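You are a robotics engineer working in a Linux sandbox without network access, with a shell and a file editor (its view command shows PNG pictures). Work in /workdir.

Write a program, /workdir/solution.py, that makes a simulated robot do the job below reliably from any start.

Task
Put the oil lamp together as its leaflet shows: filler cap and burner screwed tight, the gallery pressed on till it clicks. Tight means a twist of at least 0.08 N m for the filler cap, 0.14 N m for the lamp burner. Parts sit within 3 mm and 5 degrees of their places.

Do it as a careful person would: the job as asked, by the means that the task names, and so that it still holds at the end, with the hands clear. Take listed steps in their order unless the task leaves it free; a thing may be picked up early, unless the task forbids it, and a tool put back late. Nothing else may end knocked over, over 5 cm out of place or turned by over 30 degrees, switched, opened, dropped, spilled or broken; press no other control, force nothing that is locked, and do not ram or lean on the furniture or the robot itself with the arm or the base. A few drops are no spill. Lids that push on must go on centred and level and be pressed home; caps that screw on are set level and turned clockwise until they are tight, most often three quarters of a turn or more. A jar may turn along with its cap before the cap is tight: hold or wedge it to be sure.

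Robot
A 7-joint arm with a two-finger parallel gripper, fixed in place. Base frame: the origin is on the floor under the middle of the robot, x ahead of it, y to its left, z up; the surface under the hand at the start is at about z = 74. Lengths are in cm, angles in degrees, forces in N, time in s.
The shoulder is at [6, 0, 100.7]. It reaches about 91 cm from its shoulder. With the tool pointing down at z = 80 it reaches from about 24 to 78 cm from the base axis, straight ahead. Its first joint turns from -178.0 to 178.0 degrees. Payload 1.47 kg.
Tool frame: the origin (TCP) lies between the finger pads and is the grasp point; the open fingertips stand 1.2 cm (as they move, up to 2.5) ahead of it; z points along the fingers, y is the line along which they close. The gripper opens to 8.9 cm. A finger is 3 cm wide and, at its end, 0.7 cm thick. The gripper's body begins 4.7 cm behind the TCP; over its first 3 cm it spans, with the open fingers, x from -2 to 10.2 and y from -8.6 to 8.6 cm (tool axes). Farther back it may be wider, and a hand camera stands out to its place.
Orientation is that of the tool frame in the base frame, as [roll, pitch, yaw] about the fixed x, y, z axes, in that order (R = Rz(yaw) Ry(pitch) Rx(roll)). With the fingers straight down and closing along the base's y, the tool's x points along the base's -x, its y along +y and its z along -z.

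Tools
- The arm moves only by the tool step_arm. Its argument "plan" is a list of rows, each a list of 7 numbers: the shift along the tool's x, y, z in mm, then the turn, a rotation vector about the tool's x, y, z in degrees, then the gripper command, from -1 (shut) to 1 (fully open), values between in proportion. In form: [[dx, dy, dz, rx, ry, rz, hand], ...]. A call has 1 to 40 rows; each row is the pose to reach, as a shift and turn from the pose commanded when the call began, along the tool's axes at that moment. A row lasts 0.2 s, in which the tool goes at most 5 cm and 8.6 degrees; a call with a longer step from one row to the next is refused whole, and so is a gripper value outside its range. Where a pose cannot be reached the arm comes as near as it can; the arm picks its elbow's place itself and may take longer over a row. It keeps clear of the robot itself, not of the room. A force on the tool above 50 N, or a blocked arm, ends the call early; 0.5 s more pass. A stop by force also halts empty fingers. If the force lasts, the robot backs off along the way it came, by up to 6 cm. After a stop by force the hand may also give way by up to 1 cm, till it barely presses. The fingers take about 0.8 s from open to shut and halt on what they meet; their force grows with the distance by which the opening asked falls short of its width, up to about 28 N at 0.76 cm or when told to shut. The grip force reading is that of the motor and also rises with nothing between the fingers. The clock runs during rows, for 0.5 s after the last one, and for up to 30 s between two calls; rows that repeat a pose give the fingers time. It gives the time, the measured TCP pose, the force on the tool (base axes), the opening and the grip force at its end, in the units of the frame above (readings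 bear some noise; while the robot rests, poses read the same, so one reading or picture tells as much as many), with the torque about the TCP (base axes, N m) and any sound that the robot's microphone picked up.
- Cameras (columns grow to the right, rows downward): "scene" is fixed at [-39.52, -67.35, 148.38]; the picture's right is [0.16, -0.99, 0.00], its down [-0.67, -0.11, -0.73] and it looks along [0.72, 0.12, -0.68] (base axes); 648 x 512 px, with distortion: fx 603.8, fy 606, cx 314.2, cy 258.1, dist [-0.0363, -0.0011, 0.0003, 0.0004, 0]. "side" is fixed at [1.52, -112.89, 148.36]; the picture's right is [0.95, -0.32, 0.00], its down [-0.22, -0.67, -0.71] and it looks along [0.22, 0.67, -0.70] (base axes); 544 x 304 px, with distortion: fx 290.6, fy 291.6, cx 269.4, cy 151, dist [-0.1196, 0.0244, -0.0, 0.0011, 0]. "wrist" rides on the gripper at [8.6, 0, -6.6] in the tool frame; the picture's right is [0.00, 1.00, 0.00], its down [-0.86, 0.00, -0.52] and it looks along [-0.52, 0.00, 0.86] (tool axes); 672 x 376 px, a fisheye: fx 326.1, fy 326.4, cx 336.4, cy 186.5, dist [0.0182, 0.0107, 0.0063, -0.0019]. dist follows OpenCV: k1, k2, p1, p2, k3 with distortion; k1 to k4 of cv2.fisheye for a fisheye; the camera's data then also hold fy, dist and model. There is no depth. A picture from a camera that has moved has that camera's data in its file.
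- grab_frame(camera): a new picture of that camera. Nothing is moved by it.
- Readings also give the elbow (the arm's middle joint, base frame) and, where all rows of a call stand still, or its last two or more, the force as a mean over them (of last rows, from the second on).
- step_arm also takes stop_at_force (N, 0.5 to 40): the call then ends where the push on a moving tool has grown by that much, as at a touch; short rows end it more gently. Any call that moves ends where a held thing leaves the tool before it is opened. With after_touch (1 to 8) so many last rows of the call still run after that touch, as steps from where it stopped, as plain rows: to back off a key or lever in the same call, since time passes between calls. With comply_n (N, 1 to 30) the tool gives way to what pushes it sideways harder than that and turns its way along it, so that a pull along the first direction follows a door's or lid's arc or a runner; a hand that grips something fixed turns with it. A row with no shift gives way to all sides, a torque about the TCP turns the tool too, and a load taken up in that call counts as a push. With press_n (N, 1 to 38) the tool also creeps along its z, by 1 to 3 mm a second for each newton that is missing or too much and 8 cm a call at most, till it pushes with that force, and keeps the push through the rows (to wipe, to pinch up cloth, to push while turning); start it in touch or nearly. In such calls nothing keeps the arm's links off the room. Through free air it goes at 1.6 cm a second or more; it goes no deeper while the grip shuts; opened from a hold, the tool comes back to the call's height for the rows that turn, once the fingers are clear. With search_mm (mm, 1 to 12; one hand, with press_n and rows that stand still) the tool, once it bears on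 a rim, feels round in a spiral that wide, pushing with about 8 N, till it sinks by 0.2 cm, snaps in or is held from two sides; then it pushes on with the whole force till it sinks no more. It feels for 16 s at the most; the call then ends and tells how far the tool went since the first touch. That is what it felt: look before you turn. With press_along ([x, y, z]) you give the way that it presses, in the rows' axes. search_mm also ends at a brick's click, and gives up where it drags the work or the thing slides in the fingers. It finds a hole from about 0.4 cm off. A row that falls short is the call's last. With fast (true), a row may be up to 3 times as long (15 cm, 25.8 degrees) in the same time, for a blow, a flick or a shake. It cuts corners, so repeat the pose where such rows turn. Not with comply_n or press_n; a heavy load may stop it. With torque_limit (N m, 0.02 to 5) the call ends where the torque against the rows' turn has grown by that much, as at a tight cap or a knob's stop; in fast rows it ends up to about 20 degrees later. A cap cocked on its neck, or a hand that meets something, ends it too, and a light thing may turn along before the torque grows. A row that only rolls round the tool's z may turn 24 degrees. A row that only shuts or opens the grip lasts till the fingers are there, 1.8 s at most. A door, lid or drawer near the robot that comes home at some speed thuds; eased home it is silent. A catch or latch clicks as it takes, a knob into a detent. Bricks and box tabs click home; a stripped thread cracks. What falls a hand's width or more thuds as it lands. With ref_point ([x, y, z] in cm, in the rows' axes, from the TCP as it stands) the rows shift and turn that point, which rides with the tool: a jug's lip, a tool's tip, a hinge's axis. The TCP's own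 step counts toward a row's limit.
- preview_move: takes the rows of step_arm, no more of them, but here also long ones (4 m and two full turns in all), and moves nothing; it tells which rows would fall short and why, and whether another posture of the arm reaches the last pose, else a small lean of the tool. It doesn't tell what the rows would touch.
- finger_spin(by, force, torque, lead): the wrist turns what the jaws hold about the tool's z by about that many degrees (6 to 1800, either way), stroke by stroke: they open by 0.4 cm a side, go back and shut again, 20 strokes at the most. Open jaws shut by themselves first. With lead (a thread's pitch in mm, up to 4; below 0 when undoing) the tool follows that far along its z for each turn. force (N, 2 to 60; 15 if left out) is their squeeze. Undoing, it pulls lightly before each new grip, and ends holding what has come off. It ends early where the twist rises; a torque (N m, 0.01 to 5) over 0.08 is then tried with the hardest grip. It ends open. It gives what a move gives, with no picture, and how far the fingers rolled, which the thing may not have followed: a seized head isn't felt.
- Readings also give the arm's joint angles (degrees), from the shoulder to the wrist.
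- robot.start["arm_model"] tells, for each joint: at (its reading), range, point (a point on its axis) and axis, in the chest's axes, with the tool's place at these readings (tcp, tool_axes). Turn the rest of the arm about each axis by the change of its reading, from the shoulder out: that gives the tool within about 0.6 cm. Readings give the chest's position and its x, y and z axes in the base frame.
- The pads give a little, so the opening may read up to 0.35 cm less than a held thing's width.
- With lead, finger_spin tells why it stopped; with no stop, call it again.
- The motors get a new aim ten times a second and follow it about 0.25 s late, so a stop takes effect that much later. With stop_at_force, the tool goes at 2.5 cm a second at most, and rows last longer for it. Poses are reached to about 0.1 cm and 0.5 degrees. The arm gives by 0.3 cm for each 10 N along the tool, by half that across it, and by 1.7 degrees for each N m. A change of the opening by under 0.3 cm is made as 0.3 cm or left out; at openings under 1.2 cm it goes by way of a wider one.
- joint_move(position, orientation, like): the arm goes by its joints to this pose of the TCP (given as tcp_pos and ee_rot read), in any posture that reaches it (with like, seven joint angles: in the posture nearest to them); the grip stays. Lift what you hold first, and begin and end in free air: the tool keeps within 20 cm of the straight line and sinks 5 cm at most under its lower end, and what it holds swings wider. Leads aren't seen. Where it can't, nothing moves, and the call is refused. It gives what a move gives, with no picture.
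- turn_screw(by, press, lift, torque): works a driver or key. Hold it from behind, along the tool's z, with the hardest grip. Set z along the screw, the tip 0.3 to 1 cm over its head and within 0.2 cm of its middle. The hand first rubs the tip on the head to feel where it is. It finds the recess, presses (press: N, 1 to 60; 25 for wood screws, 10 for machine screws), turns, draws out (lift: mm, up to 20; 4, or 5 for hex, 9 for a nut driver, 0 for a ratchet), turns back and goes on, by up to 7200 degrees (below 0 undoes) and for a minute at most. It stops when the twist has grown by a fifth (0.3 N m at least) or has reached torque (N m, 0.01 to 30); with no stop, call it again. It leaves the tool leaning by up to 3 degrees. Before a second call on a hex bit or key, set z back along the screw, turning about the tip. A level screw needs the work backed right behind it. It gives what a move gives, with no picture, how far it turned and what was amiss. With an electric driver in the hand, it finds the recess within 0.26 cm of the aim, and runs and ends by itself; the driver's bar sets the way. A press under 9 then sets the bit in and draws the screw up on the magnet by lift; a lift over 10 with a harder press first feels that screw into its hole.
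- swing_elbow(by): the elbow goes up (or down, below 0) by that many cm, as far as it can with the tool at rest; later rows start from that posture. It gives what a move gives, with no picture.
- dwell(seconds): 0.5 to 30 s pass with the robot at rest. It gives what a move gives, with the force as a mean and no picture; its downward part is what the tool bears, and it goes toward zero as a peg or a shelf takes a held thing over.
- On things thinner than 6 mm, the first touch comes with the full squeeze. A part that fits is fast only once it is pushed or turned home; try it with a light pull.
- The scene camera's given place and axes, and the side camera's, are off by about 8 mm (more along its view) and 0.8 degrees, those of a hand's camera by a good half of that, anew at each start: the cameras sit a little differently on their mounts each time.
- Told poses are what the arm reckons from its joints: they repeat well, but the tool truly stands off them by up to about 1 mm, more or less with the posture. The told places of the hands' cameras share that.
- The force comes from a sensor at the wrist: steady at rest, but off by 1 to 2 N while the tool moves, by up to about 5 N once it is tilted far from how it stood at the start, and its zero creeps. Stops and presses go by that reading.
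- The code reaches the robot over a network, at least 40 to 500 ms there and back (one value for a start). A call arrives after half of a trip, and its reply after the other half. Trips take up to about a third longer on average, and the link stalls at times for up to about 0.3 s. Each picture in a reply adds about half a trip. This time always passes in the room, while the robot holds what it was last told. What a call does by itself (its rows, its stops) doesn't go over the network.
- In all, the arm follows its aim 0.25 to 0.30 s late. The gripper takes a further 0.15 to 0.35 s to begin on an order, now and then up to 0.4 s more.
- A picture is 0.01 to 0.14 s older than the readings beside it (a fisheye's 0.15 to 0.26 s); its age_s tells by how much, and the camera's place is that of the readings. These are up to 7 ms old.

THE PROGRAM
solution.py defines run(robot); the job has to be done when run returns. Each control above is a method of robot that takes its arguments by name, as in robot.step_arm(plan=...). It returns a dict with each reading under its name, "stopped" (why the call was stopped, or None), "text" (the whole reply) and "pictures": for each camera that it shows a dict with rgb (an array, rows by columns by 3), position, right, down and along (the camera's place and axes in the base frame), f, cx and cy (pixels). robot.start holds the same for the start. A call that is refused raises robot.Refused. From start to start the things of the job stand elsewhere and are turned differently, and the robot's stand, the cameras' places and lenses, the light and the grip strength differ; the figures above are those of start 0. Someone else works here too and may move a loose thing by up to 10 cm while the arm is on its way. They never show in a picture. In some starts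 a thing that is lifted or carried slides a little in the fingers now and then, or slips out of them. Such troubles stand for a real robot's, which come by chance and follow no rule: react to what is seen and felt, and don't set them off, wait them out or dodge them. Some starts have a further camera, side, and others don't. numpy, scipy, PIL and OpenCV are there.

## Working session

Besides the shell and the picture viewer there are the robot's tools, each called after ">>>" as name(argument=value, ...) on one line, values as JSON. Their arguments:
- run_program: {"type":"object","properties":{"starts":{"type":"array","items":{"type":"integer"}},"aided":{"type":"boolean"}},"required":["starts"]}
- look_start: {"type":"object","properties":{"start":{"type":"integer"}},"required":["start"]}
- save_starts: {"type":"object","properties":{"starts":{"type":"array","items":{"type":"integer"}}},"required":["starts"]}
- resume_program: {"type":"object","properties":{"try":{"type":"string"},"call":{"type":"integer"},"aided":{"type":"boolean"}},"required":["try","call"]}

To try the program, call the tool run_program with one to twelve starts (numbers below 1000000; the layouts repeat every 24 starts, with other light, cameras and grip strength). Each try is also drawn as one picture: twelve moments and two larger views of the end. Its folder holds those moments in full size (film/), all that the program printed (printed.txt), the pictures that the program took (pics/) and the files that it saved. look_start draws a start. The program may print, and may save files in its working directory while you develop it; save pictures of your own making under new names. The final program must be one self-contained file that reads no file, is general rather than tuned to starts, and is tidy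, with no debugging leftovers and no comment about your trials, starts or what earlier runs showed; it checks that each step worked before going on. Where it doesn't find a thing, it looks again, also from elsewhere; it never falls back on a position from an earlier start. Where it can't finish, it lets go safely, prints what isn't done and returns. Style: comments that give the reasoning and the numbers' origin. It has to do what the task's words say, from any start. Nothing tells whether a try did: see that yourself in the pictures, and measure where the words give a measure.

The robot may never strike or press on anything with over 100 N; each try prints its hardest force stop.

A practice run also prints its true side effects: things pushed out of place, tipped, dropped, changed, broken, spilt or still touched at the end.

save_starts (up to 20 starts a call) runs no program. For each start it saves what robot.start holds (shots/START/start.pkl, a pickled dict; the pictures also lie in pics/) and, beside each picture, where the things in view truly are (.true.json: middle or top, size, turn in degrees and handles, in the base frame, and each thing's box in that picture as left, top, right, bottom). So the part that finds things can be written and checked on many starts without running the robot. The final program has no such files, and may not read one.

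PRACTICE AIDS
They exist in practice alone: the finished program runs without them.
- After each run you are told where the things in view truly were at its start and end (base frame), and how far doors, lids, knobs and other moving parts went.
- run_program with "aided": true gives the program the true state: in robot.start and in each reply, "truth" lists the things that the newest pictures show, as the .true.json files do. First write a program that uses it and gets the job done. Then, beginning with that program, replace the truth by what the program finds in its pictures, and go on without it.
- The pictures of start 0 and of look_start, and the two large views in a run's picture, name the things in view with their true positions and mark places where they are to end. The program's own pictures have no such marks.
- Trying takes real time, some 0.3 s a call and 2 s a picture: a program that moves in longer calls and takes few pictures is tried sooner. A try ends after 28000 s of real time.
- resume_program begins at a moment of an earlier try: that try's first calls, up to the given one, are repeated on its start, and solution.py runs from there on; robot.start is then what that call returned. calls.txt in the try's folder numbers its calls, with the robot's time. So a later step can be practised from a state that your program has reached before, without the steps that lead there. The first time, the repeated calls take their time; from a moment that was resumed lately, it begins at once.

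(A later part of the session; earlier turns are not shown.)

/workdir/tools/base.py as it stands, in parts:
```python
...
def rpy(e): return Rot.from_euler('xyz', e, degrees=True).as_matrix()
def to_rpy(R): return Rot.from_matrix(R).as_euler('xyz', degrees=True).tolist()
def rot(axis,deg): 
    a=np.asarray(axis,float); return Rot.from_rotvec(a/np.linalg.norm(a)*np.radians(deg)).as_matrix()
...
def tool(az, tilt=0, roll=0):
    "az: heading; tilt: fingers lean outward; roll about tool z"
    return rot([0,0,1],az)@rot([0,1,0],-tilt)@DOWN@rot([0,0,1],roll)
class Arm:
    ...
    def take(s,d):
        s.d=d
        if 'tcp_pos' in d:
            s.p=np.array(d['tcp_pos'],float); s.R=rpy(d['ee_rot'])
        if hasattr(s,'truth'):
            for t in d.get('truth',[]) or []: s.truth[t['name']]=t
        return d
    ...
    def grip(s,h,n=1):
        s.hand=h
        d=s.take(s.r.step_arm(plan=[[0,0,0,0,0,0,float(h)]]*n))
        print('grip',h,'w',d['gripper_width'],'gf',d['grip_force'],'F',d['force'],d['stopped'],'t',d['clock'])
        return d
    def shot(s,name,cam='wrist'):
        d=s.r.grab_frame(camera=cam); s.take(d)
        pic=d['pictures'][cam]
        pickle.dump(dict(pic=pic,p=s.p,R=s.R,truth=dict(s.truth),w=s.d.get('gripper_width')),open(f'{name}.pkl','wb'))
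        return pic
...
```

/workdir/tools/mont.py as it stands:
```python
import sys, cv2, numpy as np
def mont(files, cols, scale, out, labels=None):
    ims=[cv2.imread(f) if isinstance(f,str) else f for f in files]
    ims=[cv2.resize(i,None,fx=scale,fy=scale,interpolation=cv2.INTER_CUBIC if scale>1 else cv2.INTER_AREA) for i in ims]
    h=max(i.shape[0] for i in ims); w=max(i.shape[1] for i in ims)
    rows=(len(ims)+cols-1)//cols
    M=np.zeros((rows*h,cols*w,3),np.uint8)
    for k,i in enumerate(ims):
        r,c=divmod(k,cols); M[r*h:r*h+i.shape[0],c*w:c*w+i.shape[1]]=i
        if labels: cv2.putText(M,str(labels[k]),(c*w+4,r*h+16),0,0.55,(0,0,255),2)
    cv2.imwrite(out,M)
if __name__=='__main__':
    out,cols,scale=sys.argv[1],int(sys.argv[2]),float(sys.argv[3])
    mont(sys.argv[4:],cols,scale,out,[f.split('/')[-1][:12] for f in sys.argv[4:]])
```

>>> run_program(starts=[1], aided=true)

```text
start 1: the program ran to its end; ended at 192 s after 92 calls; force stops 0; side effects: none; picture: runs/005_start1/film.png
truly, at the start (base frame, cm): lamp font middle [65.9, -4.7, 80.8], turned -162.0 degrees; tube wick middle [73.4, 13.8, 77.0], turned 68.0 degrees; shade ring middle [71.1, 29.6, 75.9], turned 86.0 degrees; flame spreader middle [51.7, 22.6, 76.7], turned 163.0 degrees; lamp chimney middle [51.3, -37.4, 82.2], turned 69.0 degrees; lamp shade middle [71.3, -25.5, 79.5], turned -20.0 degrees; dust cover middle [67.2, -42.6, 76.4], turned 97.0 degrees; filler cap middle [57.5, 26.0, 75.9], turned 156.0 degrees; lamp burner middle [51.8, 33.6, 77.3], turned 118.0 degrees; chimney gallery middle [64.7, 14.2, 76.5], turned -81.0 degrees; burner board middle [62.6, 23.2, 75.3], turned -95.0 degrees
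truly, at the end (base frame, cm): lamp font middle [65.9, -4.7, 80.8], turned -162.0 degrees; tube wick middle [73.4, 13.8, 77.0], turned 68.0 degrees; shade ring middle [71.1, 29.6, 75.9], turned 86.0 degrees; flame spreader middle [51.7, 22.6, 76.7], turned 163.0 degrees; lamp chimney middle [51.4, -37.4, 82.2], turned 69.0 degrees; lamp shade middle [71.3, -25.5, 79.5], turned -20.0 degrees; dust cover middle [67.2, -42.6, 76.4], turned 97.0 degrees; filler cap middle [57.5, 26.0, 75.9], turned 156.0 degrees; lamp burner middle [51.8, 33.6, 77.3], turned 118.0 degrees; chimney gallery middle [64.7, 14.2, 76.5], turned -81.0 degrees; oil lamp leaflet middle [91.5, -31.5, 87.3], turned -89.0 degrees; shade board middle [63.7, -32.2, 74.5], turned -93.0 degrees; treat puzzle leaflet middle [91.9, 20.0, 87.3], turned -90.0 degrees
 8.87 None [] t 121.1
go [ 54.97  24.1  100.  ] err [-0.06 -0.07 -3.43] 0.14 F [0.4, -0.8, -0.6] w 8.87 None [] t 123.4
go [ 42.79 -30.37 100.  ] err [-0.13 -0.04 -0.1 ] 0.24 F [0.1, 1.0, -1.1] w 8.87 None [] t 127.4
go [ 42.79 -30.37  88.16] err [-0.01  0.04 -0.03] 0.19 F [0.2, 1.3, -1.1] w 8.87 None [] t 133.2
go [ 42.78 -30.33 100.  ] err [ 0.05 -0.03  0.09] 0.0 F [-0.3, 1.7, -1.3] w 8.87 None [] t 135.4
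go [ 49.72 -36.09 100.  ] err [-0.02  0.05 -0.03] 0.17 F [-0.3, -0.2, -0.3] w 8.87 None [] t 137.6
go [ 49.72 -36.09  95.8 ] err [ 0.    0.06 -0.01] 0.25 F [-0.3, 0.0, -0.3] w 8.87 None [] t 140.3
go [ 49.72 -36.03 100.  ] err [0.02 0.   0.  ] 0.0 F [-0.4, 0.3, -0.2] w 8.87 None [] t 142.4
go [ 59.39 -22.01 100.  ] err [ 0.02 -0.02  0.  ] 0.33 F [-0.4, 1.2, -0.7] w 8.87 None [] t 144.8
go [ 59.39 -22.01  86.92] err [-0.07 -0.08  0.02] 0.13 F [-0.2, 1.2, -0.8] w 8.87 None [] t 151.0
go [ 59.32 -22.09 100.  ] err [ 0.    0.08 -0.01] 0.0 F [-0.3, 1.1, -1.0] w 8.87 None [] t 153.3
go [ 69.56 -24.82 100.  ] err [-0.03 -0.07  0.01] 0.22 F [-0.4, -0.1, -0.1] w 8.87 None [] t 155.7
go [ 69.56 -24.82  92.06] err [ 0.   -0.02  0.03] 0.26 F [-0.4, 0.2, -0.4] w 8.87 None [] t 160.0
go [ 69.56 -24.84 100.  ] err [ 0.04 -0.01 -0.04] 0.45 F [-0.4, 0.1, -0.2] w 8.87 None [] t 161.9
go [ 65.48 -42.3  100.  ] err [0.56 2.67 0.1 ] 3.66 F [-0.3, 0.7, -0.6] w 8.87 None [] t 163.8
go [ 65.48 -42.3   82.45] err [0.15 0.67 4.19] 0.97 F [-0.4, 0.7, -0.3] w 8.87 None [] t 170.1
go [ 65.63 -41.63 100.  ] err [ -0.02   0.09 -11.22] 0.28 F [-0.9, 0.4, -0.3] w 8.87 None [] t 171.9
go [ 63.99 -42.03 100.  ] err [-0.   -0.01  0.13] 0.09 F [-0.1, 0.8, -0.7] w 8.87 None [] t 173.7
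go [ 63.99 -42.03  81.79] err [-0.01  0.03  8.51] 0.3 F [-0.1, 0.9, 0.6] w 8.87 stopped in row 3: the force on the tool changed by as much as was asked; the commanded pose now lies on the row's line, as far along as the tool got [] t 178.9
go [ 63.98 -42.   102.  ] err [-0.05 -0.05  0.  ] 0.31 F [-0.5, 1.1, -0.7] w 8.87 None [] t 181.3
go [ 72.04 -30.   102.  ] err [ 0.05  0.03 -0.05] 0.1 F [0.1, 0.7, -0.8] w 8.87 None [] t 183.2
go [ 72.04 -30.    98.83] err [-0.02 -0.05 -0.06] 0.1 F [0.0, 1.2, -0.5] w 8.87 None [] t 185.4
go [ 72.02 -30.05 102.  ] err [-0.03  0.01  0.1 ] 0.0 F [-0.4, 1.1, -0.5] w 8.87 None [] t 187.2
go [ 74.01 -15.   102.  ] err [ 0.    0.05 -0.03] 0.1 F [-0.2, 1.1, -0.7] w 8.87 None [] t 189.2
go [ 74.01 -15.    98.48] err [-0.02  0.01 -0.06] 0.1 F [-0.2, 0.9, -0.8] w 8.87 None [] t 191.7
```

```bash
cd /workdir && grep -n "" runs/005_start1/printed.txt | awk '{ if ($0 ~ /err/) print }' | cut -c1-150 | sed -n '1,60p' | grep -v "err \[ *-\?0\.[01][0-9]* *-\?0\.[01]\?[0-9]* *-\?0\.[01]\?[0-9]* *\]"; tail -22 runs/005_start1/calls.txt | cut -c1-250
cat > tools/geo.py <<'E'
import numpy as np, cv2, pickle
def proj(pic,P):
    P=np.asarray(P,float); M=np.array([pic['right'],pic['down'],pic['along']])
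    q=(P-pic['position'])@M.T; k=pic['dist']
    if pic['model']=='fisheye':
        r=np.hypot(q[...,0],q[...,1])+1e-12; th=np.arctan2(r,q[...,2]); t2=th*th
        s=th*(1+t2*(k[0]+t2*(k[1]+t2*(k[2]+t2*k[3]))))/r; x,y=q[...,0]*s,q[...,1]*s
    else:
        a,b=q[...,0]/q[...,2],q[...,1]/q[...,2]; r2=a*a+b*b; s=1+r2*(k[0]+r2*(k[1]+r2*k[4]))
        x=a*s+2*k[2]*a*b+k[3]*(r2+2*a*a); y=b*s+k[2]*(r2+2*b*b)+2*k[3]*a*b
    return np.stack([pic['f']*x+pic['cx'],pic['fy']*y+pic['cy']],-1)
def upright(pic,c,half,n=500,grid=True,halfv=None):
    "resample on the vertical plane through c facing the camera"
    c=np.asarray(c,float); d=c-pic['position']; d[2]=0; d/=np.linalg.norm(d); r=np.array([d[1],-d[0],0])
    halfv=halfv or half; m=int(n*halfv/half)
    u,v=np.meshgrid(np.linspace(-half,half,n),np.linspace(halfv,-halfv,m))
    uv=proj(pic,c+u[...,None]*r+v[...,None]*np.array([0,0,1.])).astype(np.float32)
    im=cv2.remap(np.ascontiguousarray(pic['rgb'][:,:,::-1]),uv[...,0],uv[...,1],cv2.INTER_CUBIC)
    if grid:
        for z in range(int(c[2]-halfv)+1,int(c[2]+halfv)+1):
            y=int((c[2]+halfv-z)/2/halfv*(m-1)); cv2.line(im,(0,y),(10,y),(0,0,255)); cv2.putText(im,str(z),(12,y+4),0,.35,(0,0,255))
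        for x in range(-int(half),int(half)+1):
            X=int((x+half)/2/half*(n-1)); cv2.line(im,(X,m-10),(X,m),(0,0,255))
    return im
def virt(pic,c,half,n=500):
    "pinhole view aimed at c, world up"
    c=np.asarray(c,float); d=c-pic['position']; d/=np.linalg.norm(d); r=np.cross(d,[0,0,1.]); r/=np.linalg.norm(r); up=np.cross(r,d)
    u,v=np.meshgrid(np.linspace(-half,half,n),np.linspace(half,-half,n))
    uv=proj(pic,c+u[...,None]*r+v[...,None]*up).astype(np.float32)
    return cv2.remap(np.ascontiguousarray(pic['rgb'][:,:,::-1]),uv[...,0],uv[...,1],cv2.INTER_CUBIC)
E
python3 - <<'E'
import sys,pickle,glob; sys.path.insert(0,'tools')
from mont import mont
from geo import *
L=lambda n:pickle.load(open(f'runs/005_start1/{n}.pkl','rb'))
ims=[];lab=[]
for n,t,h,dz in [('fontlow','lamp font',8,0),('fonttop','lamp font',5,4),('fonttop2','lamp font',6,4),('fonttop3','lamp font',6.5,4),('burnerlow','lamp burner',3.5,0),('burnermid','lamp burner',3.5,0),('burnertop','lamp burner',3.5,0),('spreaderlow','flame spreader',2.5,0),('capmid','filler cap',2,0),('gallerymid','chimney gallery',3.3,0),('gallerytop','chimney gallery',3.3,0),('wickmid','tube wick',3,0)]:
    d=L(n); c=np.array(d['truth'][t]['centre'])+[0,0,dz]
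    ims.append(upright(d['pic'],c,h,420) if 'low' in n or n=='fonttop' else virt(d['pic'],c,h,420)); lab.append(n)
mont(ims,4,1,'v/a.png',lab)
E
```

```text
1:go [52.93 -3.68 96.  ] err [-0.    0.   -0.01] 0.15 F [-0.2, 0.9, -0.7] w 8.87 None [] t 3.0
3:go [52.94 -3.72 96.  ] err [0.   0.09 0.04] 0.1 F [0.2, 1.0, -0.6] w 8.87 None [] t 10.4
10:go [68.93 -4.94 96.  ] err [-0.75  0.07  0.  ] 7.9 F [-0.1, -0.8, -0.5] w 8.87 None [] t 27.8
11:go [68.93 -4.94 90.32] err [-0.9   0.17  4.66] 6.5 F [-0.2, -0.6, -0.4] w 8.87 None [] t 29.1
21:go [60.63 27.58 92.  ] err [-1.1  -0.59 -0.02] 10.3 F [0.4, -0.4, -0.5] w 8.87 None [] t 58.4
22:go [60.63 27.58 81.13] err [-1.07 -0.71 10.23] 9.9 F [-0.1, -0.3, -0.6] w 8.87 None [] t 59.5
26:go [68.11 15.03 92.  ] err [-1.27 -0.48 -0.07] 10.3 F [-0.2, -0.6, -0.4] w 8.87 None [] t 71.2
27:go [68.11 15.03 81.73] err [-1.35 -0.38  9.01] 9.3 F [-0.2, -0.6, -0.6] w 8.87 None [] t 73.3
29:go [71.46 13.4  92.  ] err [0.2  0.02 0.03] 0.17 F [-0.5, 0.3, -0.5] w 8.87 None [] t 77.3
38:go [54.63 35.68 92.  ] err [-1.37 -1.11 -0.01] 14.2 F [-0.1, -0.6, -0.1] w 8.87 None [] t 103.4
39:go [54.63 35.68 82.53] err [-1.32 -1.1   9.35] 14.3 F [-0.2, -0.5, -0.3] w 8.87 None [] t 104.5
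45:go [ 54.97  24.1  100.  ] err [-0.06 -0.07 -3.43] 0.14 F [0.4, -0.8, -0.6] w 8.87 None [] t 123.4
50:go [ 49.72 -36.09  95.8 ] err [ 0.    0.06 -0.01] 0.25 F [-0.3, 0.0, -0.3] w 8.87 None [] t 140.3
54:go [ 59.32 -22.09 100.  ] err [ 0.    0.08 -0.01] 0.0 F [-0.3, 1.1, -1.0] w 8.87 None [] t 153.3
56:go [ 69.56 -24.82  92.06] err [ 0.   -0.02  0.03] 0.26 F [-0.4, 0.2, -0.4] w 8.87 None [] t 160.0
58:go [ 65.48 -42.3  100.  ] err [0.56 2.67 0.1 ] 3.66 F [-0.3, 0.7, -0.6] w 8.87 None [] t 163.8
59:go [ 65.48 -42.3   82.45] err [0.15 0.67 4.19] 0.97 F [-0.4, 0.7, -0.3] w 8.87 None [] t 170.1
60:go [ 65.63 -41.63 100.  ] err [ -0.02   0.09 -11.22] 0.28 F [-0.9, 0.4, -0.3] w 8.87 None [] t 171.9
71 151.0 s step_arm
72 151.4 s grab_frame
73 153.3 s step_arm
74 155.7 s step_arm
75 160.0 s step_arm
76 160.3 s grab_frame
77 161.9 s step_arm
78 163.8 s step_arm
79 170.1 s step_arm
80 170.6 s grab_frame
81 171.9 s step_arm
82 173.7 s step_arm
83 178.9 s step_arm
84 179.3 s grab_frame
85 181.3 s step_arm
86 183.2 s step_arm
87 185.4 s step_arm
88 185.8 s grab_frame
89 187.2 s step_arm
90 189.2 s step_arm
91 191.7 s step_arm
92 191.9 s grab_frame
```

View /workdir/v/a.png

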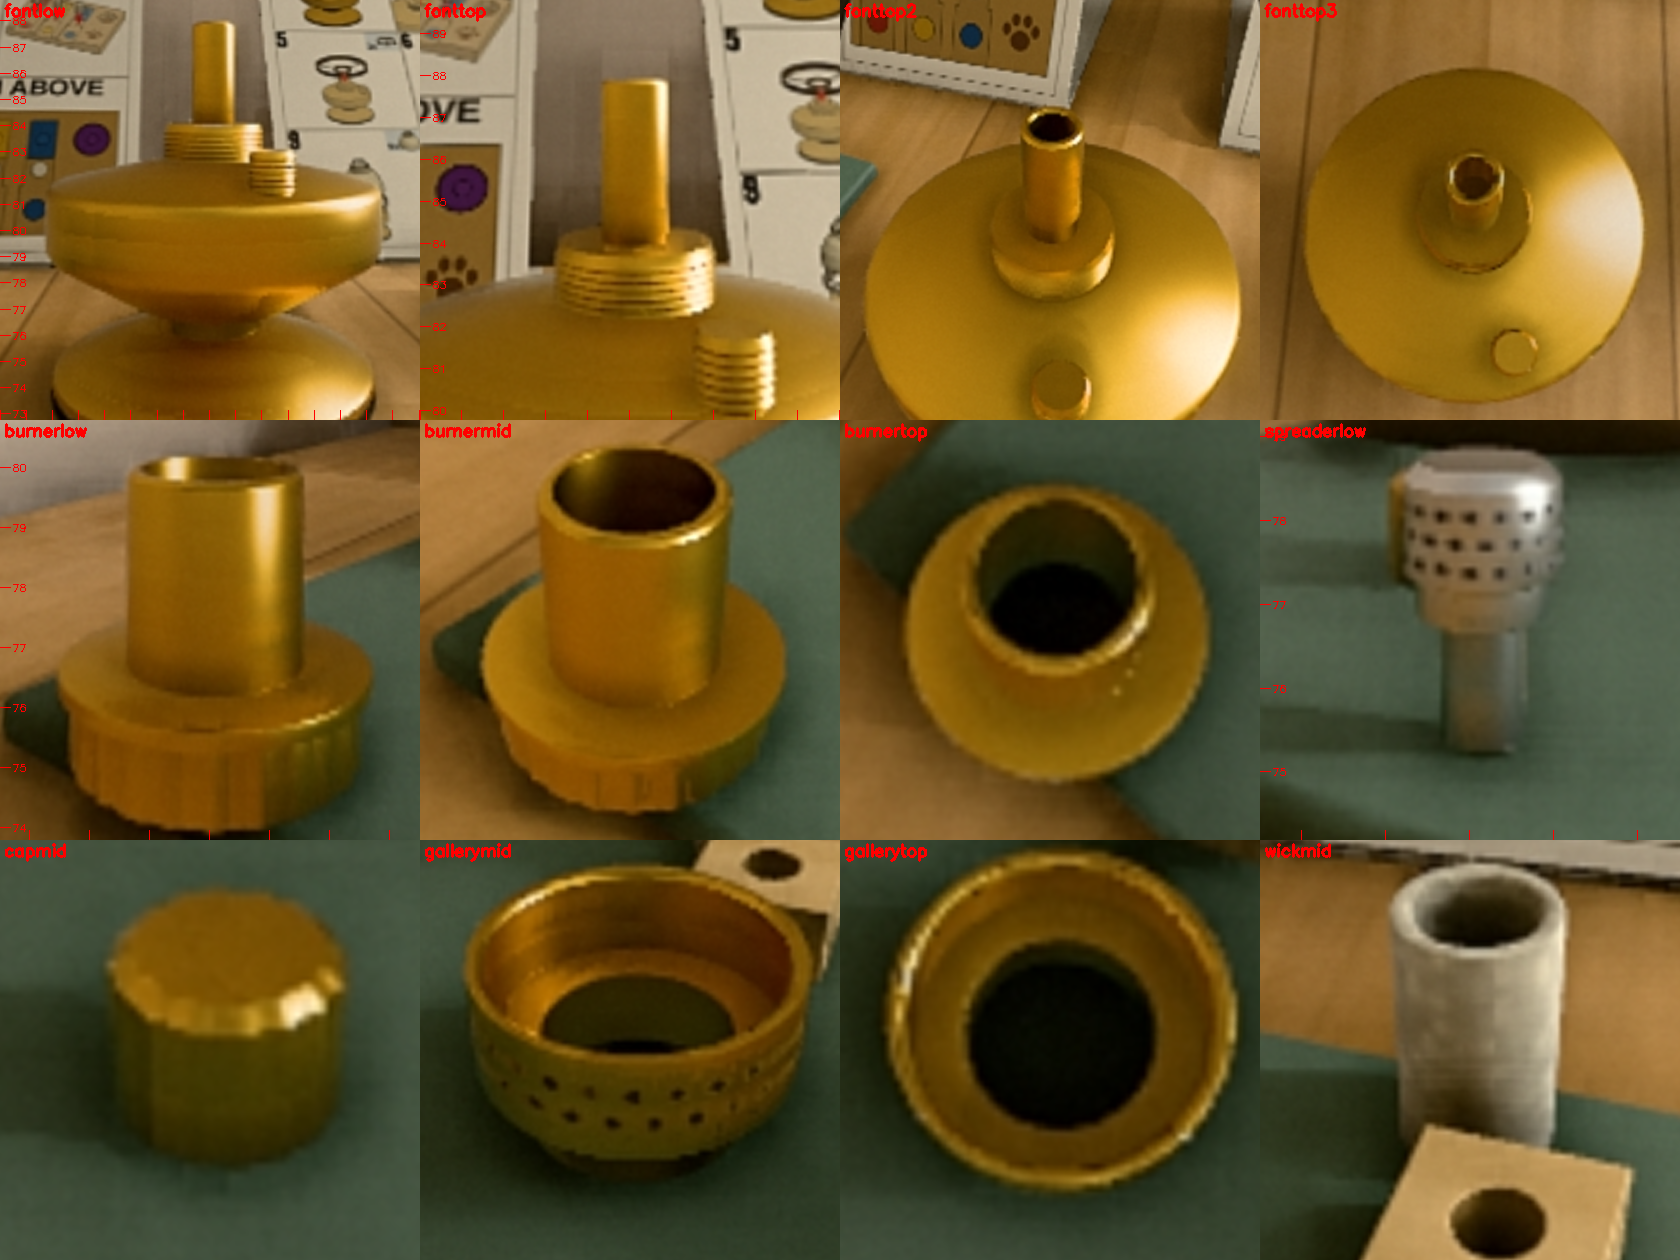

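```bash
cd /workdir && python3 - <<'E'
import sys,pickle,glob; sys.path.insert(0,'tools')
from mont import mont
from geo import *
L=lambda n:pickle.load(open(f'runs/005_start1/{n}.pkl','rb'))
ims=[];lab=[]
for n,t,h,dz in [('chimlow','lamp chimney',8.5,0),('chimmid','lamp chimney',8,2),('shadelow','lamp shade',8,0),('shademid','lamp shade',8,1),('covermid','dust cover',3.2,0),('coverlow','dust cover',3.2,0),('ringmid','shade ring',8,0),('spreadermid','flame spreader',2.5,0)]:
    d=L(n); c=np.array(d['truth'][t]['centre'])+[0,0,dz]
    ims.append(upright(d['pic'],c,h,420) if 'low' in n or n=='fonttop' else virt(d['pic'],c,h,420)); lab.append(n)
mont(ims,4,1,'v/a.png',lab)
d=L('leaf0'); im=virt(d['pic'],[91,-31,87],24,1400)[250:1200]; cv2.imwrite('v/b.png',im)
E
```

```text
(no output)
```

View /workdir/v/a.png

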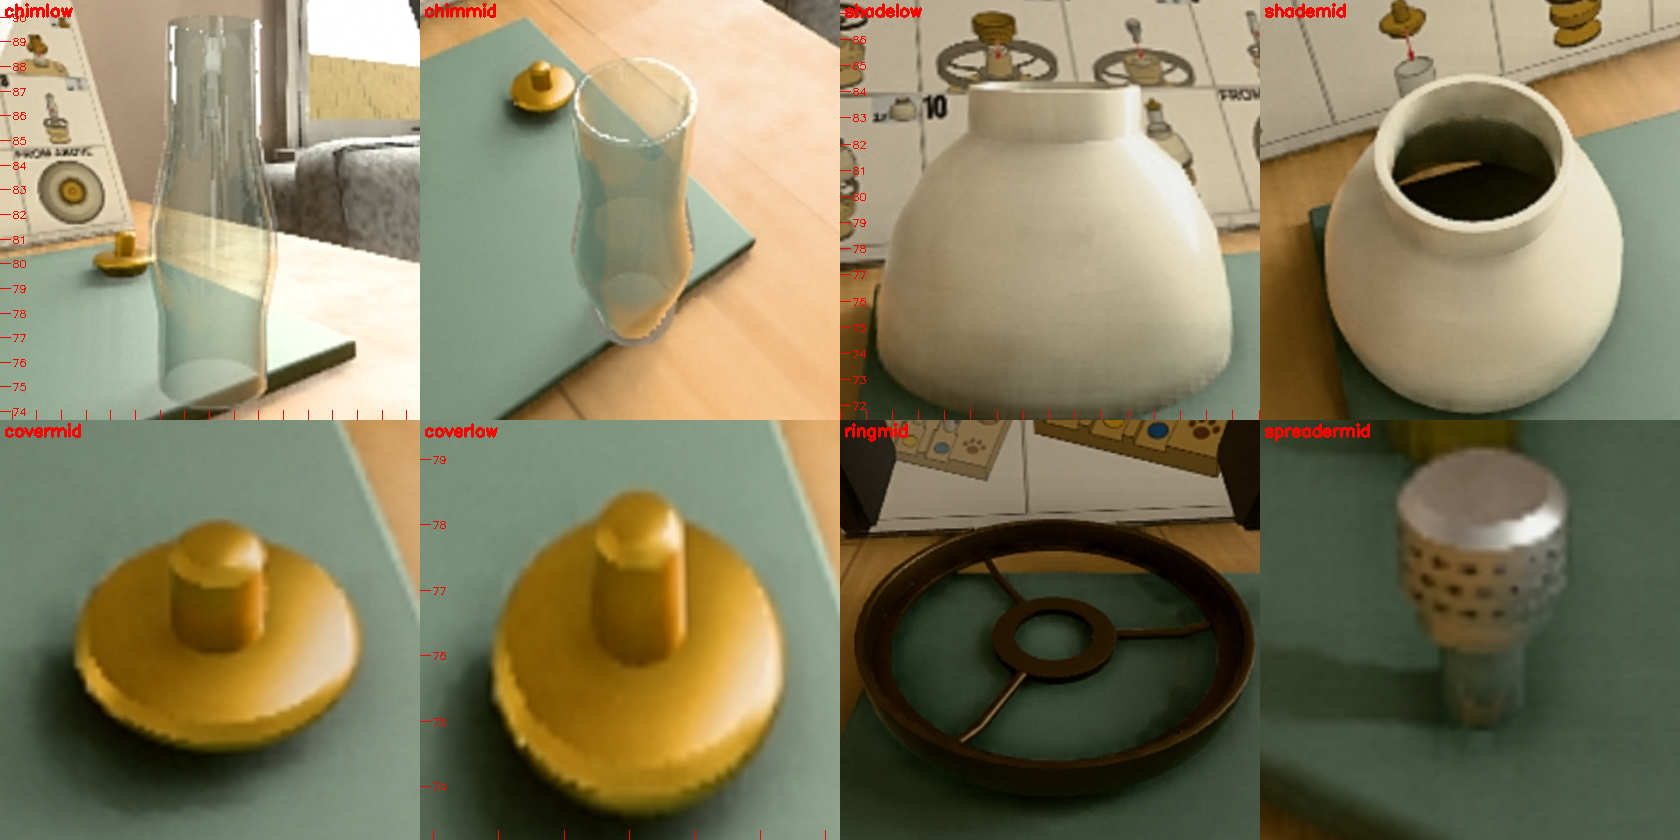

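View /workdir/v/b.png

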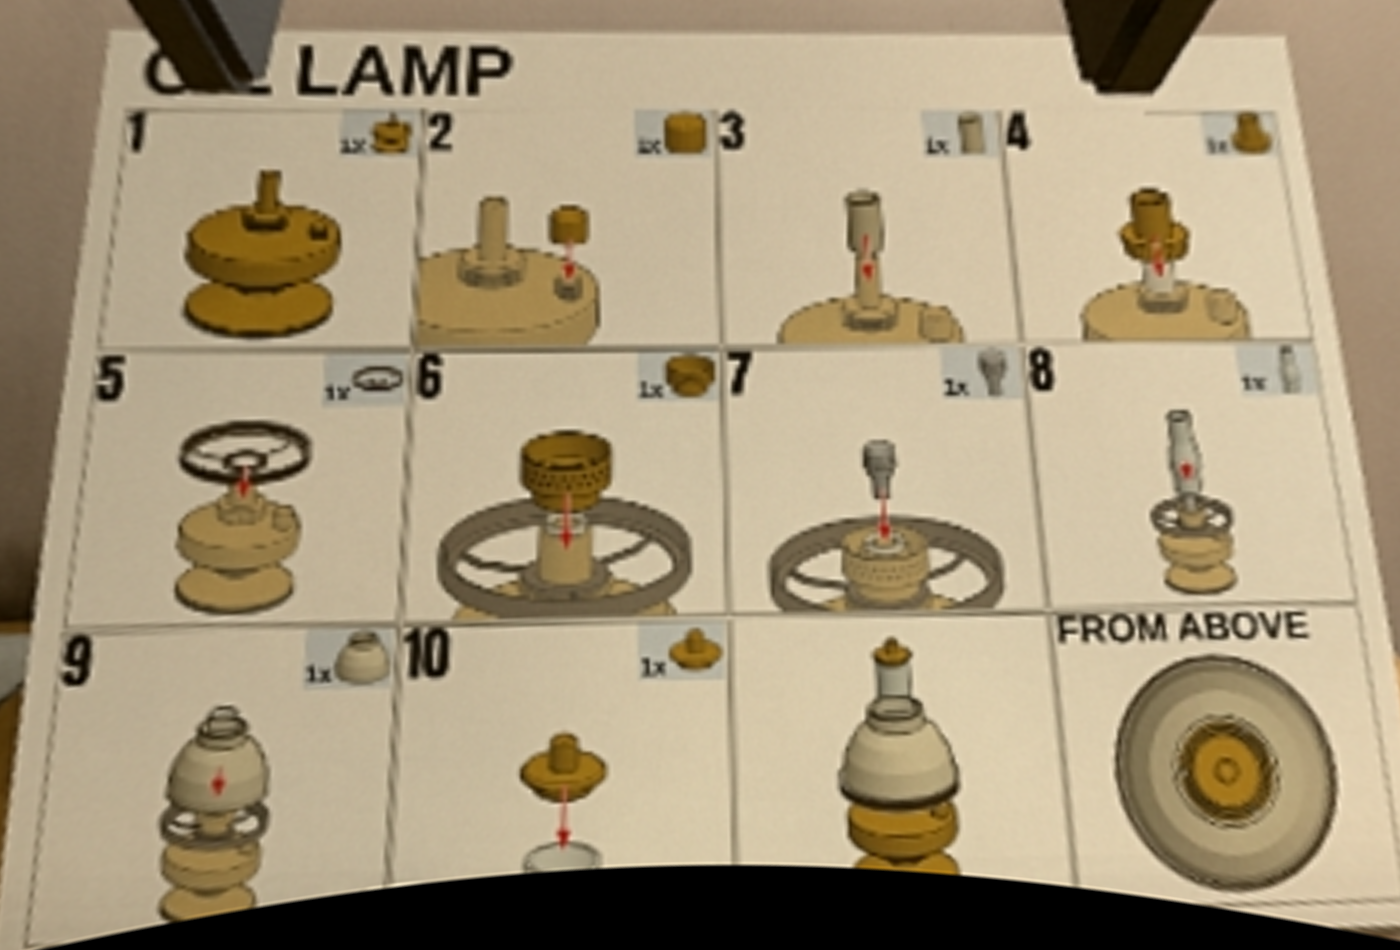

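```bash
cd /workdir && cat > tools/kin.py <<'E'
class Kin:
    def __init__(s,start):
        m=start['arm_model']; s.q0=np.array(m['at']); s.lim=np.array(m['range'])
        o=np.array(start['chest position']); A=np.array(start['chest axes'])
        s.pt=np.array(m['point'])@A+o; ax=np.array(m['axis'])@A; s.ax=ax/np.linalg.norm(ax,axis=1)[:,None]
        s.p0=np.array(start['tcp_pos']); s.R0=rpy(start['ee_rot'])
        s.K=np.array([np.cross(np.eye(3),a) for a in s.ax]); s.K2=s.K@s.K
    def fk(s,q):
        q=np.atleast_2d(q); d=np.radians(q-s.q0); n=len(q)
        R=np.broadcast_to(np.eye(3),(n,3,3)); t=np.zeros((n,3)); pts=[];axs=[]
        for j in range(7):
            pts.append(R@s.pt[j]+t); axs.append(R@s.ax[j])
            Rj=np.eye(3)+np.sin(d[:,j,None,None])*s.K[j]+(1-np.cos(d[:,j,None,None]))*s.K2[j]
            R=R@Rj; t=pts[-1]-R@s.pt[j]
        return R@s.p0+t,R@s.R0,np.stack(pts,1),np.stack(axs,1)
    def ik(s,p,R,q,it=60,pull=0.15):
        q=np.array(np.atleast_2d(q),float); lo,hi=s.lim.T
        for k in range(it):
            P,Rq,pts,axs=s.fk(q)
            e=np.c_[(p-P)/30,Rot.from_matrix(R@Rq.transpose(0,2,1)).as_rotvec()]
            J=np.concatenate([np.cross(axs,P[:,None]-pts)/30,axs],2).transpose(0,2,1)
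            Ji=J.transpose(0,2,1)@np.linalg.inv(J@J.transpose(0,2,1)+2e-3*np.eye(6))
            g=np.zeros_like(q); g[:,2]=-np.radians(q[:,2])*pull*(k<it-8)
            dq=g+(Ji@(e-(J@g[...,None])[...,0])[...,None])[...,0]
            dq*=np.minimum(1,0.4/(np.abs(dq).max(1,keepdims=True)+1e-9))
            q=np.clip(q+np.degrees(dq),lo+3,hi-3)
        return q,np.linalg.norm(e,axis=1)*30
    def solve(s,p,R):
        az=np.degrees(np.arctan2(p[1],p[0]-6))
        seeds=np.array([[az,20,0,100,j5,j6,j7] for j7 in(-120,0,120) for j5,j6 in((0,70),(0,-30),(80,40),(-80,40))],float)
        q,e=s.ik(p,R,seeds); c=e*1000+np.abs(q[:,2])+0.3*np.abs(q[:,4])+0.3*np.abs(q[:,6])
        i=np.argmin(c); return q[i],e[i]
E
cat tools/base.py tools/kin.py > solution.py; cat >> solution.py <<'E'
def run(robot):
    a=Arm(robot); K=Kin(robot.start)
    cam=robot.start['pictures']['scene']; c=cam['position']+cam['along']*48
    def jm(p,R):
        q,e=K.solve(p,R); t=time.time(); c0=a.d['clock']
        d=a.take(robot.joint_move(position=[float(x) for x in p],orientation=to_rpy(R),like=q.tolist()))
        P,Rq,_,_=K.fk(d['joint angles'])
        print('jm want',q.round(),round(e,3),'got',d['joint angles'],'err',(a.p-p).round(2),round(np.degrees(Rot.from_matrix(a.R.T@R).magnitude()),2),'fk err',(P[0]-a.p).round(2),'dt',round(d['clock']-c0,1),round(time.time()-t,1))
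        return d
    al=cam['along']; r=cam['right']; dn=cam['down']
    R=np.c_[np.cross(r,dn),r,dn]   # x along view
    p=c+dn*10
    for k,roll in enumerate([180,90]):
        d=jm(p,R@rot([0,0,1],roll)); print(d['text'])
        for j,h in enumerate([1,-0.5,-1] if k==0 else [1,-1]):
            a.grip(h); a.shot(f'g{k}{j}','scene'); a.shot(f'w{k}{j}')
    for h in [1,0.75,0.5,0.25,0,-0.25,-0.5,-0.75,-0.9,-1,1]: a.grip(h)
    for az,tilt,roll in [(0,0,180),(20,0,90),(20,30,180),(-20,45,180),(-20,60,180),(-20,0,30),(-20,0,-30)]:
        jm(np.array([6+60*np.cos(np.radians(az)),60*np.sin(np.radians(az)),100]),tool(az,tilt,roll))
    print(robot.preview_move(plan=[[0,0,100,0,0,0,1],[0,0,100,0,0,-60,1],[-300,0,100,0,0,-60,1]]))
E
```

```text
(no output)
```

>>> run_program(starts=[5], aided=true)

```text
start 5: the program crashed; ended at 11 s after 10 calls; force stops 0; side effects: none; picture: runs/006_start5/film.png
truly, at the start (base frame, cm): lamp font middle [68.4, -5.4, 80.8], turned -62.0 degrees; tube wick middle [54.3, 29.2, 77.0], turned 96.0 degrees; shade ring middle [70.8, 25.0, 75.9], turned -90.0 degrees; flame spreader middle [60.9, 20.8, 76.7], turned 91.0 degrees; lamp chimney middle [55.3, -29.6, 82.2], turned -163.0 degrees; lamp shade middle [51.0, -44.3, 79.1], turned 135.0 degrees; dust cover middle [67.9, -39.1, 76.4], turned -40.0 degrees; filler cap middle [76.5, 12.6, 75.9], turned 137.0 degrees; lamp burner middle [52.1, 14.4, 77.1], turned -63.0 degrees; chimney gallery middle [66.8, 13.8, 76.5], turned -13.0 degrees; shade board middle [63.8, -29.6, 74.5], turned -91.0 degrees
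truly, at the end (base frame, cm): lamp font middle [68.4, -5.4, 80.8], turned -62.0 degrees; tube wick middle [54.3, 29.2, 77.0], turned 96.0 degrees; shade ring middle [70.8, 25.0, 75.9], turned -90.0 degrees; flame spreader middle [60.9, 20.8, 76.7], turned 91.0 degrees; lamp chimney middle [55.3, -29.6, 82.2], turned -163.0 degrees; lamp shade middle [51.0, -44.3, 79.1], turned 135.0 degrees; dust cover middle [67.9, -39.1, 76.4], turned -40.0 degrees; filler cap middle [76.5, 12.6, 75.9], turned 137.0 degrees; lamp burner middle [52.1, 14.4, 77.1], turned -63.0 degrees; chimney gallery middle [66.8, 13.8, 76.5], turned -13.0 degrees
jm want [  13.  -23.   -1.  111.   41.  118. -116.] 0.0 got [15.4, -23.2, -2.9, 111.5, 41.0, 117.1, -115.2] err [-0.04  0.01  0.01] 0.28 fk err [0.03 0.   0.02] dt 6.0 3.6
clock: 6.0
tcp_pos: [25.18, 21.09, 119.45]
ee_rot: [179.7, -47.7, 139.2]
force: [-0.3, 0.4, 0.0]
moment: [-0.04, 0.03, 0.07]
gripper_width: 8.88
grip_force: 0.0
joint angles: [15.4, -23.2, -2.9, 111.5, 41.0, 117.1, -115.2]
elbow: [-0.39, -1.99, 129.72]
chest position: [-0.0, 0.01, 100.71]
chest axes: [[1.0, 0.0, 0.0], [0.0, 1.0, 0.0], [0.0, 0.0, 1.0]]
grip 1 w 8.88 gf 0.0 F [-0.2, 0.2, -0.3] None t 6.9
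grip -0.5 w 2.24 gf 0.1 F [-0.1, 0.2, -0.1] None t 8.9
grip -1 w 0.0 gf 22.7 F [-0.4, 0.2, -0.1] None t 10.8
Traceback (most recent call last):
  File "solution.py", line 96, in run
    d=jm(p,R@rot([0,0,1],roll)); print(d['text'])
  File "solution.py", line 87, in jm
    q,e=K.solve(p,R); t=time.time(); c0=a.d['clock']
                                        ~~~^^^^^^^^^
KeyError: 'clock'
```

```bash
cd /workdir && sed -i 's/^        s.d=d$/        s.d={**getattr(s,"d",{}),**d}/' tools/base.py solution.py
```

```text
(no output)
```

>>> run_program(starts=[5], aided=true)

```text
start 5: the program ran to its end; ended at 60 s after 36 calls; force stops 0; side effects: none; picture: runs/007_start5/film.png
truly, at the start (base frame, cm): lamp font middle [68.4, -5.4, 80.8], turned -62.0 degrees; tube wick middle [54.3, 29.2, 77.0], turned 96.0 degrees; shade ring middle [70.8, 25.0, 75.9], turned -90.0 degrees; flame spreader middle [60.9, 20.8, 76.7], turned 91.0 degrees; lamp chimney middle [55.3, -29.6, 82.2], turned -163.0 degrees; lamp shade middle [51.0, -44.3, 79.1], turned 135.0 degrees; dust cover middle [67.9, -39.1, 76.4], turned -40.0 degrees; filler cap middle [76.5, 12.6, 75.9], turned 137.0 degrees; lamp burner middle [52.1, 14.4, 77.1], turned -63.0 degrees; chimney gallery middle [66.8, 13.8, 76.5], turned -13.0 degrees; shade board middle [63.8, -29.6, 74.5], turned -91.0 degrees
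truly, at the end (base frame, cm): lamp font middle [68.4, -5.4, 80.8], turned -62.0 degrees; tube wick middle [54.3, 29.2, 77.0], turned 96.0 degrees; shade ring middle [70.8, 25.0, 75.9], turned -90.0 degrees; flame spreader middle [60.9, 20.8, 76.7], turned 91.0 degrees; lamp chimney middle [55.3, -29.6, 82.2], turned -163.0 degrees; lamp shade middle [51.0, -44.3, 79.1], turned 135.0 degrees; dust cover middle [67.9, -39.1, 76.4], turned -40.0 degrees; filler cap middle [76.5, 12.6, 75.9], turned 137.0 degrees; lamp burner middle [52.1, 14.4, 77.1], turned -63.0 degrees; chimney gallery middle [66.8, 13.8, 76.5], turned -13.0 degrees; shade board middle [63.8, -29.6, 74.5], turned -91.0 degrees; oil lamp leaflet middle [89.2, -31.5, 87.3], turned -89.0 degrees
-0.01] 0.21 fk err [0.05 0.03 0.01] dt 1.6 1.7
jm want [-20.   7.  -0. 138.   0. -25.   0.] 0.0 got [-21.0, 6.7, 1.3, 137.8, 1.2, -24.3, -1.2] err [ 0.03 -0.03 -0.01] 0.26 fk err [-0.05 -0.   -0.03] dt 1.5 1.0
jm want [ -20.   25.    0.   78.    0.   77. -150.] 0.0 got [-21.6, 25.2, 2.1, 78.0, -0.8, 76.6, -149.4] err [0.08 0.01 0.  ] 0.24 fk err [-0.05  0.01  0.06] dt 3.8 2.5
jm want [-20.  25.  -0.  78.   0.  77. 150.] 0.0 got [-17.8, 25.2, -3.0, 78.2, 1.4, 76.6, 149.1] err [ 0.02 -0.01 -0.01] 0.22 fk err [-0.08  0.03 -0.07] dt 6.7 4.8
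{'stopped': None, 'text': 'would fall short: row 3 (row 3: the arm is stretched; short by 17.7 cm and 0.0 degrees; no clear posture reaches the last pose from here)', 'would fall short': 'row 3 (row 3: the arm is stretched; short by 17.7 cm and 0.0 degrees; no clear posture reaches the last pose from here)', 'truth': [{'name': 'lamp font', 'centre': [68.4, -5.4, 80.8], 'size': [12.4, 12.4, 13.6], 'yaw': -62.0, 'tilt': 0, 'foot_top_z': [74.0, 87.6]}, {'name': 'tube wick', 'centre': [54.3, 29.2, 77.0], 'size': [2.3, 2.3, 4.0], 'yaw': 96.0, 'tilt': 0, 'foot_top_z': [75.0, 79.0]}, {'name': 'shade ring', 'centre': [70.8, 25.0, 75.9], 'size': [13.8, 13.8, 2.0], 'yaw': -90.0, 'tilt': 0, 'foot_top_z': [74.9, 76.9]}, {'name': 'flame spreader', 'centre': [60.9, 20.8, 76.7], 'size': [1.9, 1.9, 3.4], 'yaw': 91.0, 'tilt': 0, 'foot_top_z': [75.0, 78.4]}, {'name': 'lamp chimney', 'centre': [55.3, -29.6, 82.2], 'size': [5.2, 5.2, 14.5], 'yaw': -163.0, 'tilt': 0, 'foot_top_z': [75.0, 89.5]}, {'name': 'lamp shade', 'centre': [51.0, -44.3, 79.1], 'size': [13.0, 13.0, 9.0], 'yaw': 135.0, 'tilt': 5, 'foot_top_z': [73.9, 84.2]}, {'name': 'dust cover', 'centre': [67.9, -39.1, 76.4], 'size': [4.4, 4.4, 2.8], 'yaw': -40.0, 'tilt': 0, 'foot_top_z': [75.0, 77.8]}, {'name': 'filler cap', 'centre': [76.5, 12.6, 75.9], 'size': [2.2, 2.2, 1.8], 'yaw': 137.0, 'tilt': 0, 'foot_top_z': [75.0, 76.8]}, {'name': 'lamp burner', 'centre': [52.1, 14.4, 77.1], 'size': [5.2, 5.2, 4.7], 'yaw': -63.0, 'tilt': 21, 'foot_top_z': [73.6, 80.5]}, {'name': 'chimney gallery', 'centre': [66.8, 13.8, 76.5], 'size': [5.1, 5.1, 3.0], 'yaw': -13.0, 'tilt': 0, 'foot_top_z': [75.0, 78.0]}, {'name': 'shade board', 'centre': [63.8, -29.6, 74.5], 'size': [28.0, 26.0, 1.0], 'yaw': -91.0, 'tilt': 0, 'foot_top_z': [74.0, 75.0]}, {'name':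 'oil lamp leaflet', 'centre': [89.2, -31.5, 87.3], 'size': [42.0, 19.3, 26.5], 'yaw': -89.0, 'tilt': 0, 'foot_top_z': [74.0, 100.5]}], 'pictures': {}}
```

```bash
cd /workdir && grep -E "^(jm|grip )" runs/007_start5/printed.txt | cut -c1-170; python3 - <<'E'
import sys,pickle,glob; sys.path.insert(0,'tools')
from mont import mont
from geo import *
L=lambda n:pickle.load(open(f'runs/007_start5/{n}.pkl','rb'))
ims=[];lab=[]
for n in ['g00','g01','g10','g11']:
    d=L(n); S=16
    u,v=np.meshgrid(np.arange(-15*S,15*S)/S,np.arange(-30*S,5*S)/S)
    ax=d['R'][:,1] if n[1]=='0' else d['R'][:,0]
    P=d['p']+u[...,None]*ax+v[...,None]*d['R'][:,2]
    uv=proj(d['pic'],P).astype(np.float32)
    im=cv2.remap(np.ascontiguousarray(d['pic']['rgb'][:,:,::-1]),uv[...,0],uv[...,1],cv2.INTER_CUBIC)
    for z in range(-30,5):
        for x in range(-14,15):
            if z%2==0 and x%2==0: cv2.circle(im,((x+15)*S,(z+30)*S),1 if (x%10 or z%10) else 3,(0,0,255),-1)
    ims.append(im); lab.append(n)
mont(ims,4,1,'v/a.png',lab)
E
```

```text
jm want [  13.  -23.   -1.  111.   41.  118. -116.] 0.0 got [15.4, -23.2, -2.9, 111.5, 41.0, 117.1, -115.2] err [-0.04  0.01  0.01] 0.28 fk err [0.03 0.   0.02] dt 6.0 3.
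grip 1 w 8.88 gf 0.0 F [-0.2, 0.2, -0.3] None t 6.9
grip -0.5 w 2.24 gf 0.1 F [-0.1, 0.2, -0.1] None t 8.9
grip -1 w 0.0 gf 22.7 F [-0.4, 0.2, -0.1] None t 10.8
jm want [ 13. -23.  -1. 111.  41. 118. 154.] 0.0 got [11.4, -23.1, 0.2, 111.2, 41.5, 118.0, 153.8] err [ 0.02  0.01 -0.03] 0.21 fk err [-0.04  0.05  0.02] dt 6.6 4.5
grip 1 w 8.88 gf 0.1 F [-0.1, 0.1, -0.4] None t 19.2
grip -1 w 0.0 gf 14.9 F [0.0, 0.2, -0.4] None t 21.7
grip 1 w 8.88 gf 0.1 F [0.0, 0.2, -0.3] None t 24.0
grip 0.75 w 7.8 gf 0.0 F [0.0, 0.2, -0.4] None t 25.2
grip 0.5 w 6.68 gf 0.0 F [0.0, 0.5, -0.3] None t 26.5
grip 0.25 w 5.6 gf 0.0 F [0.1, 0.3, -0.5] None t 27.8
grip 0 w 4.48 gf 0.1 F [0.0, 0.4, -0.3] None t 29.1
grip -0.25 w 3.28 gf 0.0 F [-0.1, 0.3, -0.5] None t 30.3
grip -0.5 w 2.2 gf 0.0 F [0.0, 0.3, -0.3] None t 31.6
grip -0.75 w 1.08 gf 0.1 F [0.1, 0.2, -0.3] None t 32.9
grip -0.9 w 0.41 gf 0.0 F [0.0, 0.3, -0.5] None t 34.2
grip -1 w 0.0 gf 23.0 F [0.1, 0.3, -0.5] None t 35.2
grip 1 w 8.88 gf 0.1 F [-0.1, 0.3, -0.3] None t 37.1
jm want [-0. 25. -0. 78. -0. 77.  0.] 0.0 got [-0.7, 25.3, 1.0, 77.9, -0.5, 76.7, 0.4] err [ 0.02 -0.03  0.  ] 0.17 fk err [0.01 0.07 0.  ] dt 3.9 2.4
jm want [ 20.  25.  -0.  78.   0.  77. -90.] 0.0 got [19.0, 25.3, 1.5, 78.0, -0.9, 76.7, -89.4] err [-0.03  0.09 -0.01] 0.24 fk err [ 0.   -0.05 -0.06] dt 2.6 2.0
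jm want [ 20.   5.  -0. 117.  -0.  28.   0.] 0.0 got [23.0, 5.4, -3.1, 116.9, 1.1, 27.7, -0.9] err [-0.04 -0.02  0.02] 0.22 fk err [0.05 0.04 0.04] dt 2.7 1.6
jm want [-20.   3.  -0. 130.  -0.   2.   0.] 0.0 got [-15.1, 3.0, -4.7, 130.0, 2.8, 1.8, -2.4] err [-0.1  -0.13 -0.01] 0.21 fk err [0.05 0.03 0.01] dt 1.6 1.7
jm want [-20.   7.  -0. 138.   0. -25.   0.] 0.0 got [-21.0, 6.7, 1.3, 137.8, 1.2, -24.3, -1.2] err [ 0.03 -0.03 -0.01] 0.26 fk err [-0.05 -0.   -0.03] dt 1.5 1.0
jm want [ -20.   25.    0.   78.    0.   77. -150.] 0.0 got [-21.6, 25.2, 2.1, 78.0, -0.8, 76.6, -149.4] err [0.08 0.01 0.  ] 0.24 fk err [-0.05  0.01  0.06] dt 3.8 2.5
jm want [-20.  25.  -0.  78.   0.  77. 150.] 0.0 got [-17.8, 25.2, -3.0, 78.2, 1.4, 76.6, 149.1] err [ 0.02 -0.01 -0.01] 0.22 fk err [-0.08  0.03 -0.07] dt 6.7 4.8
```

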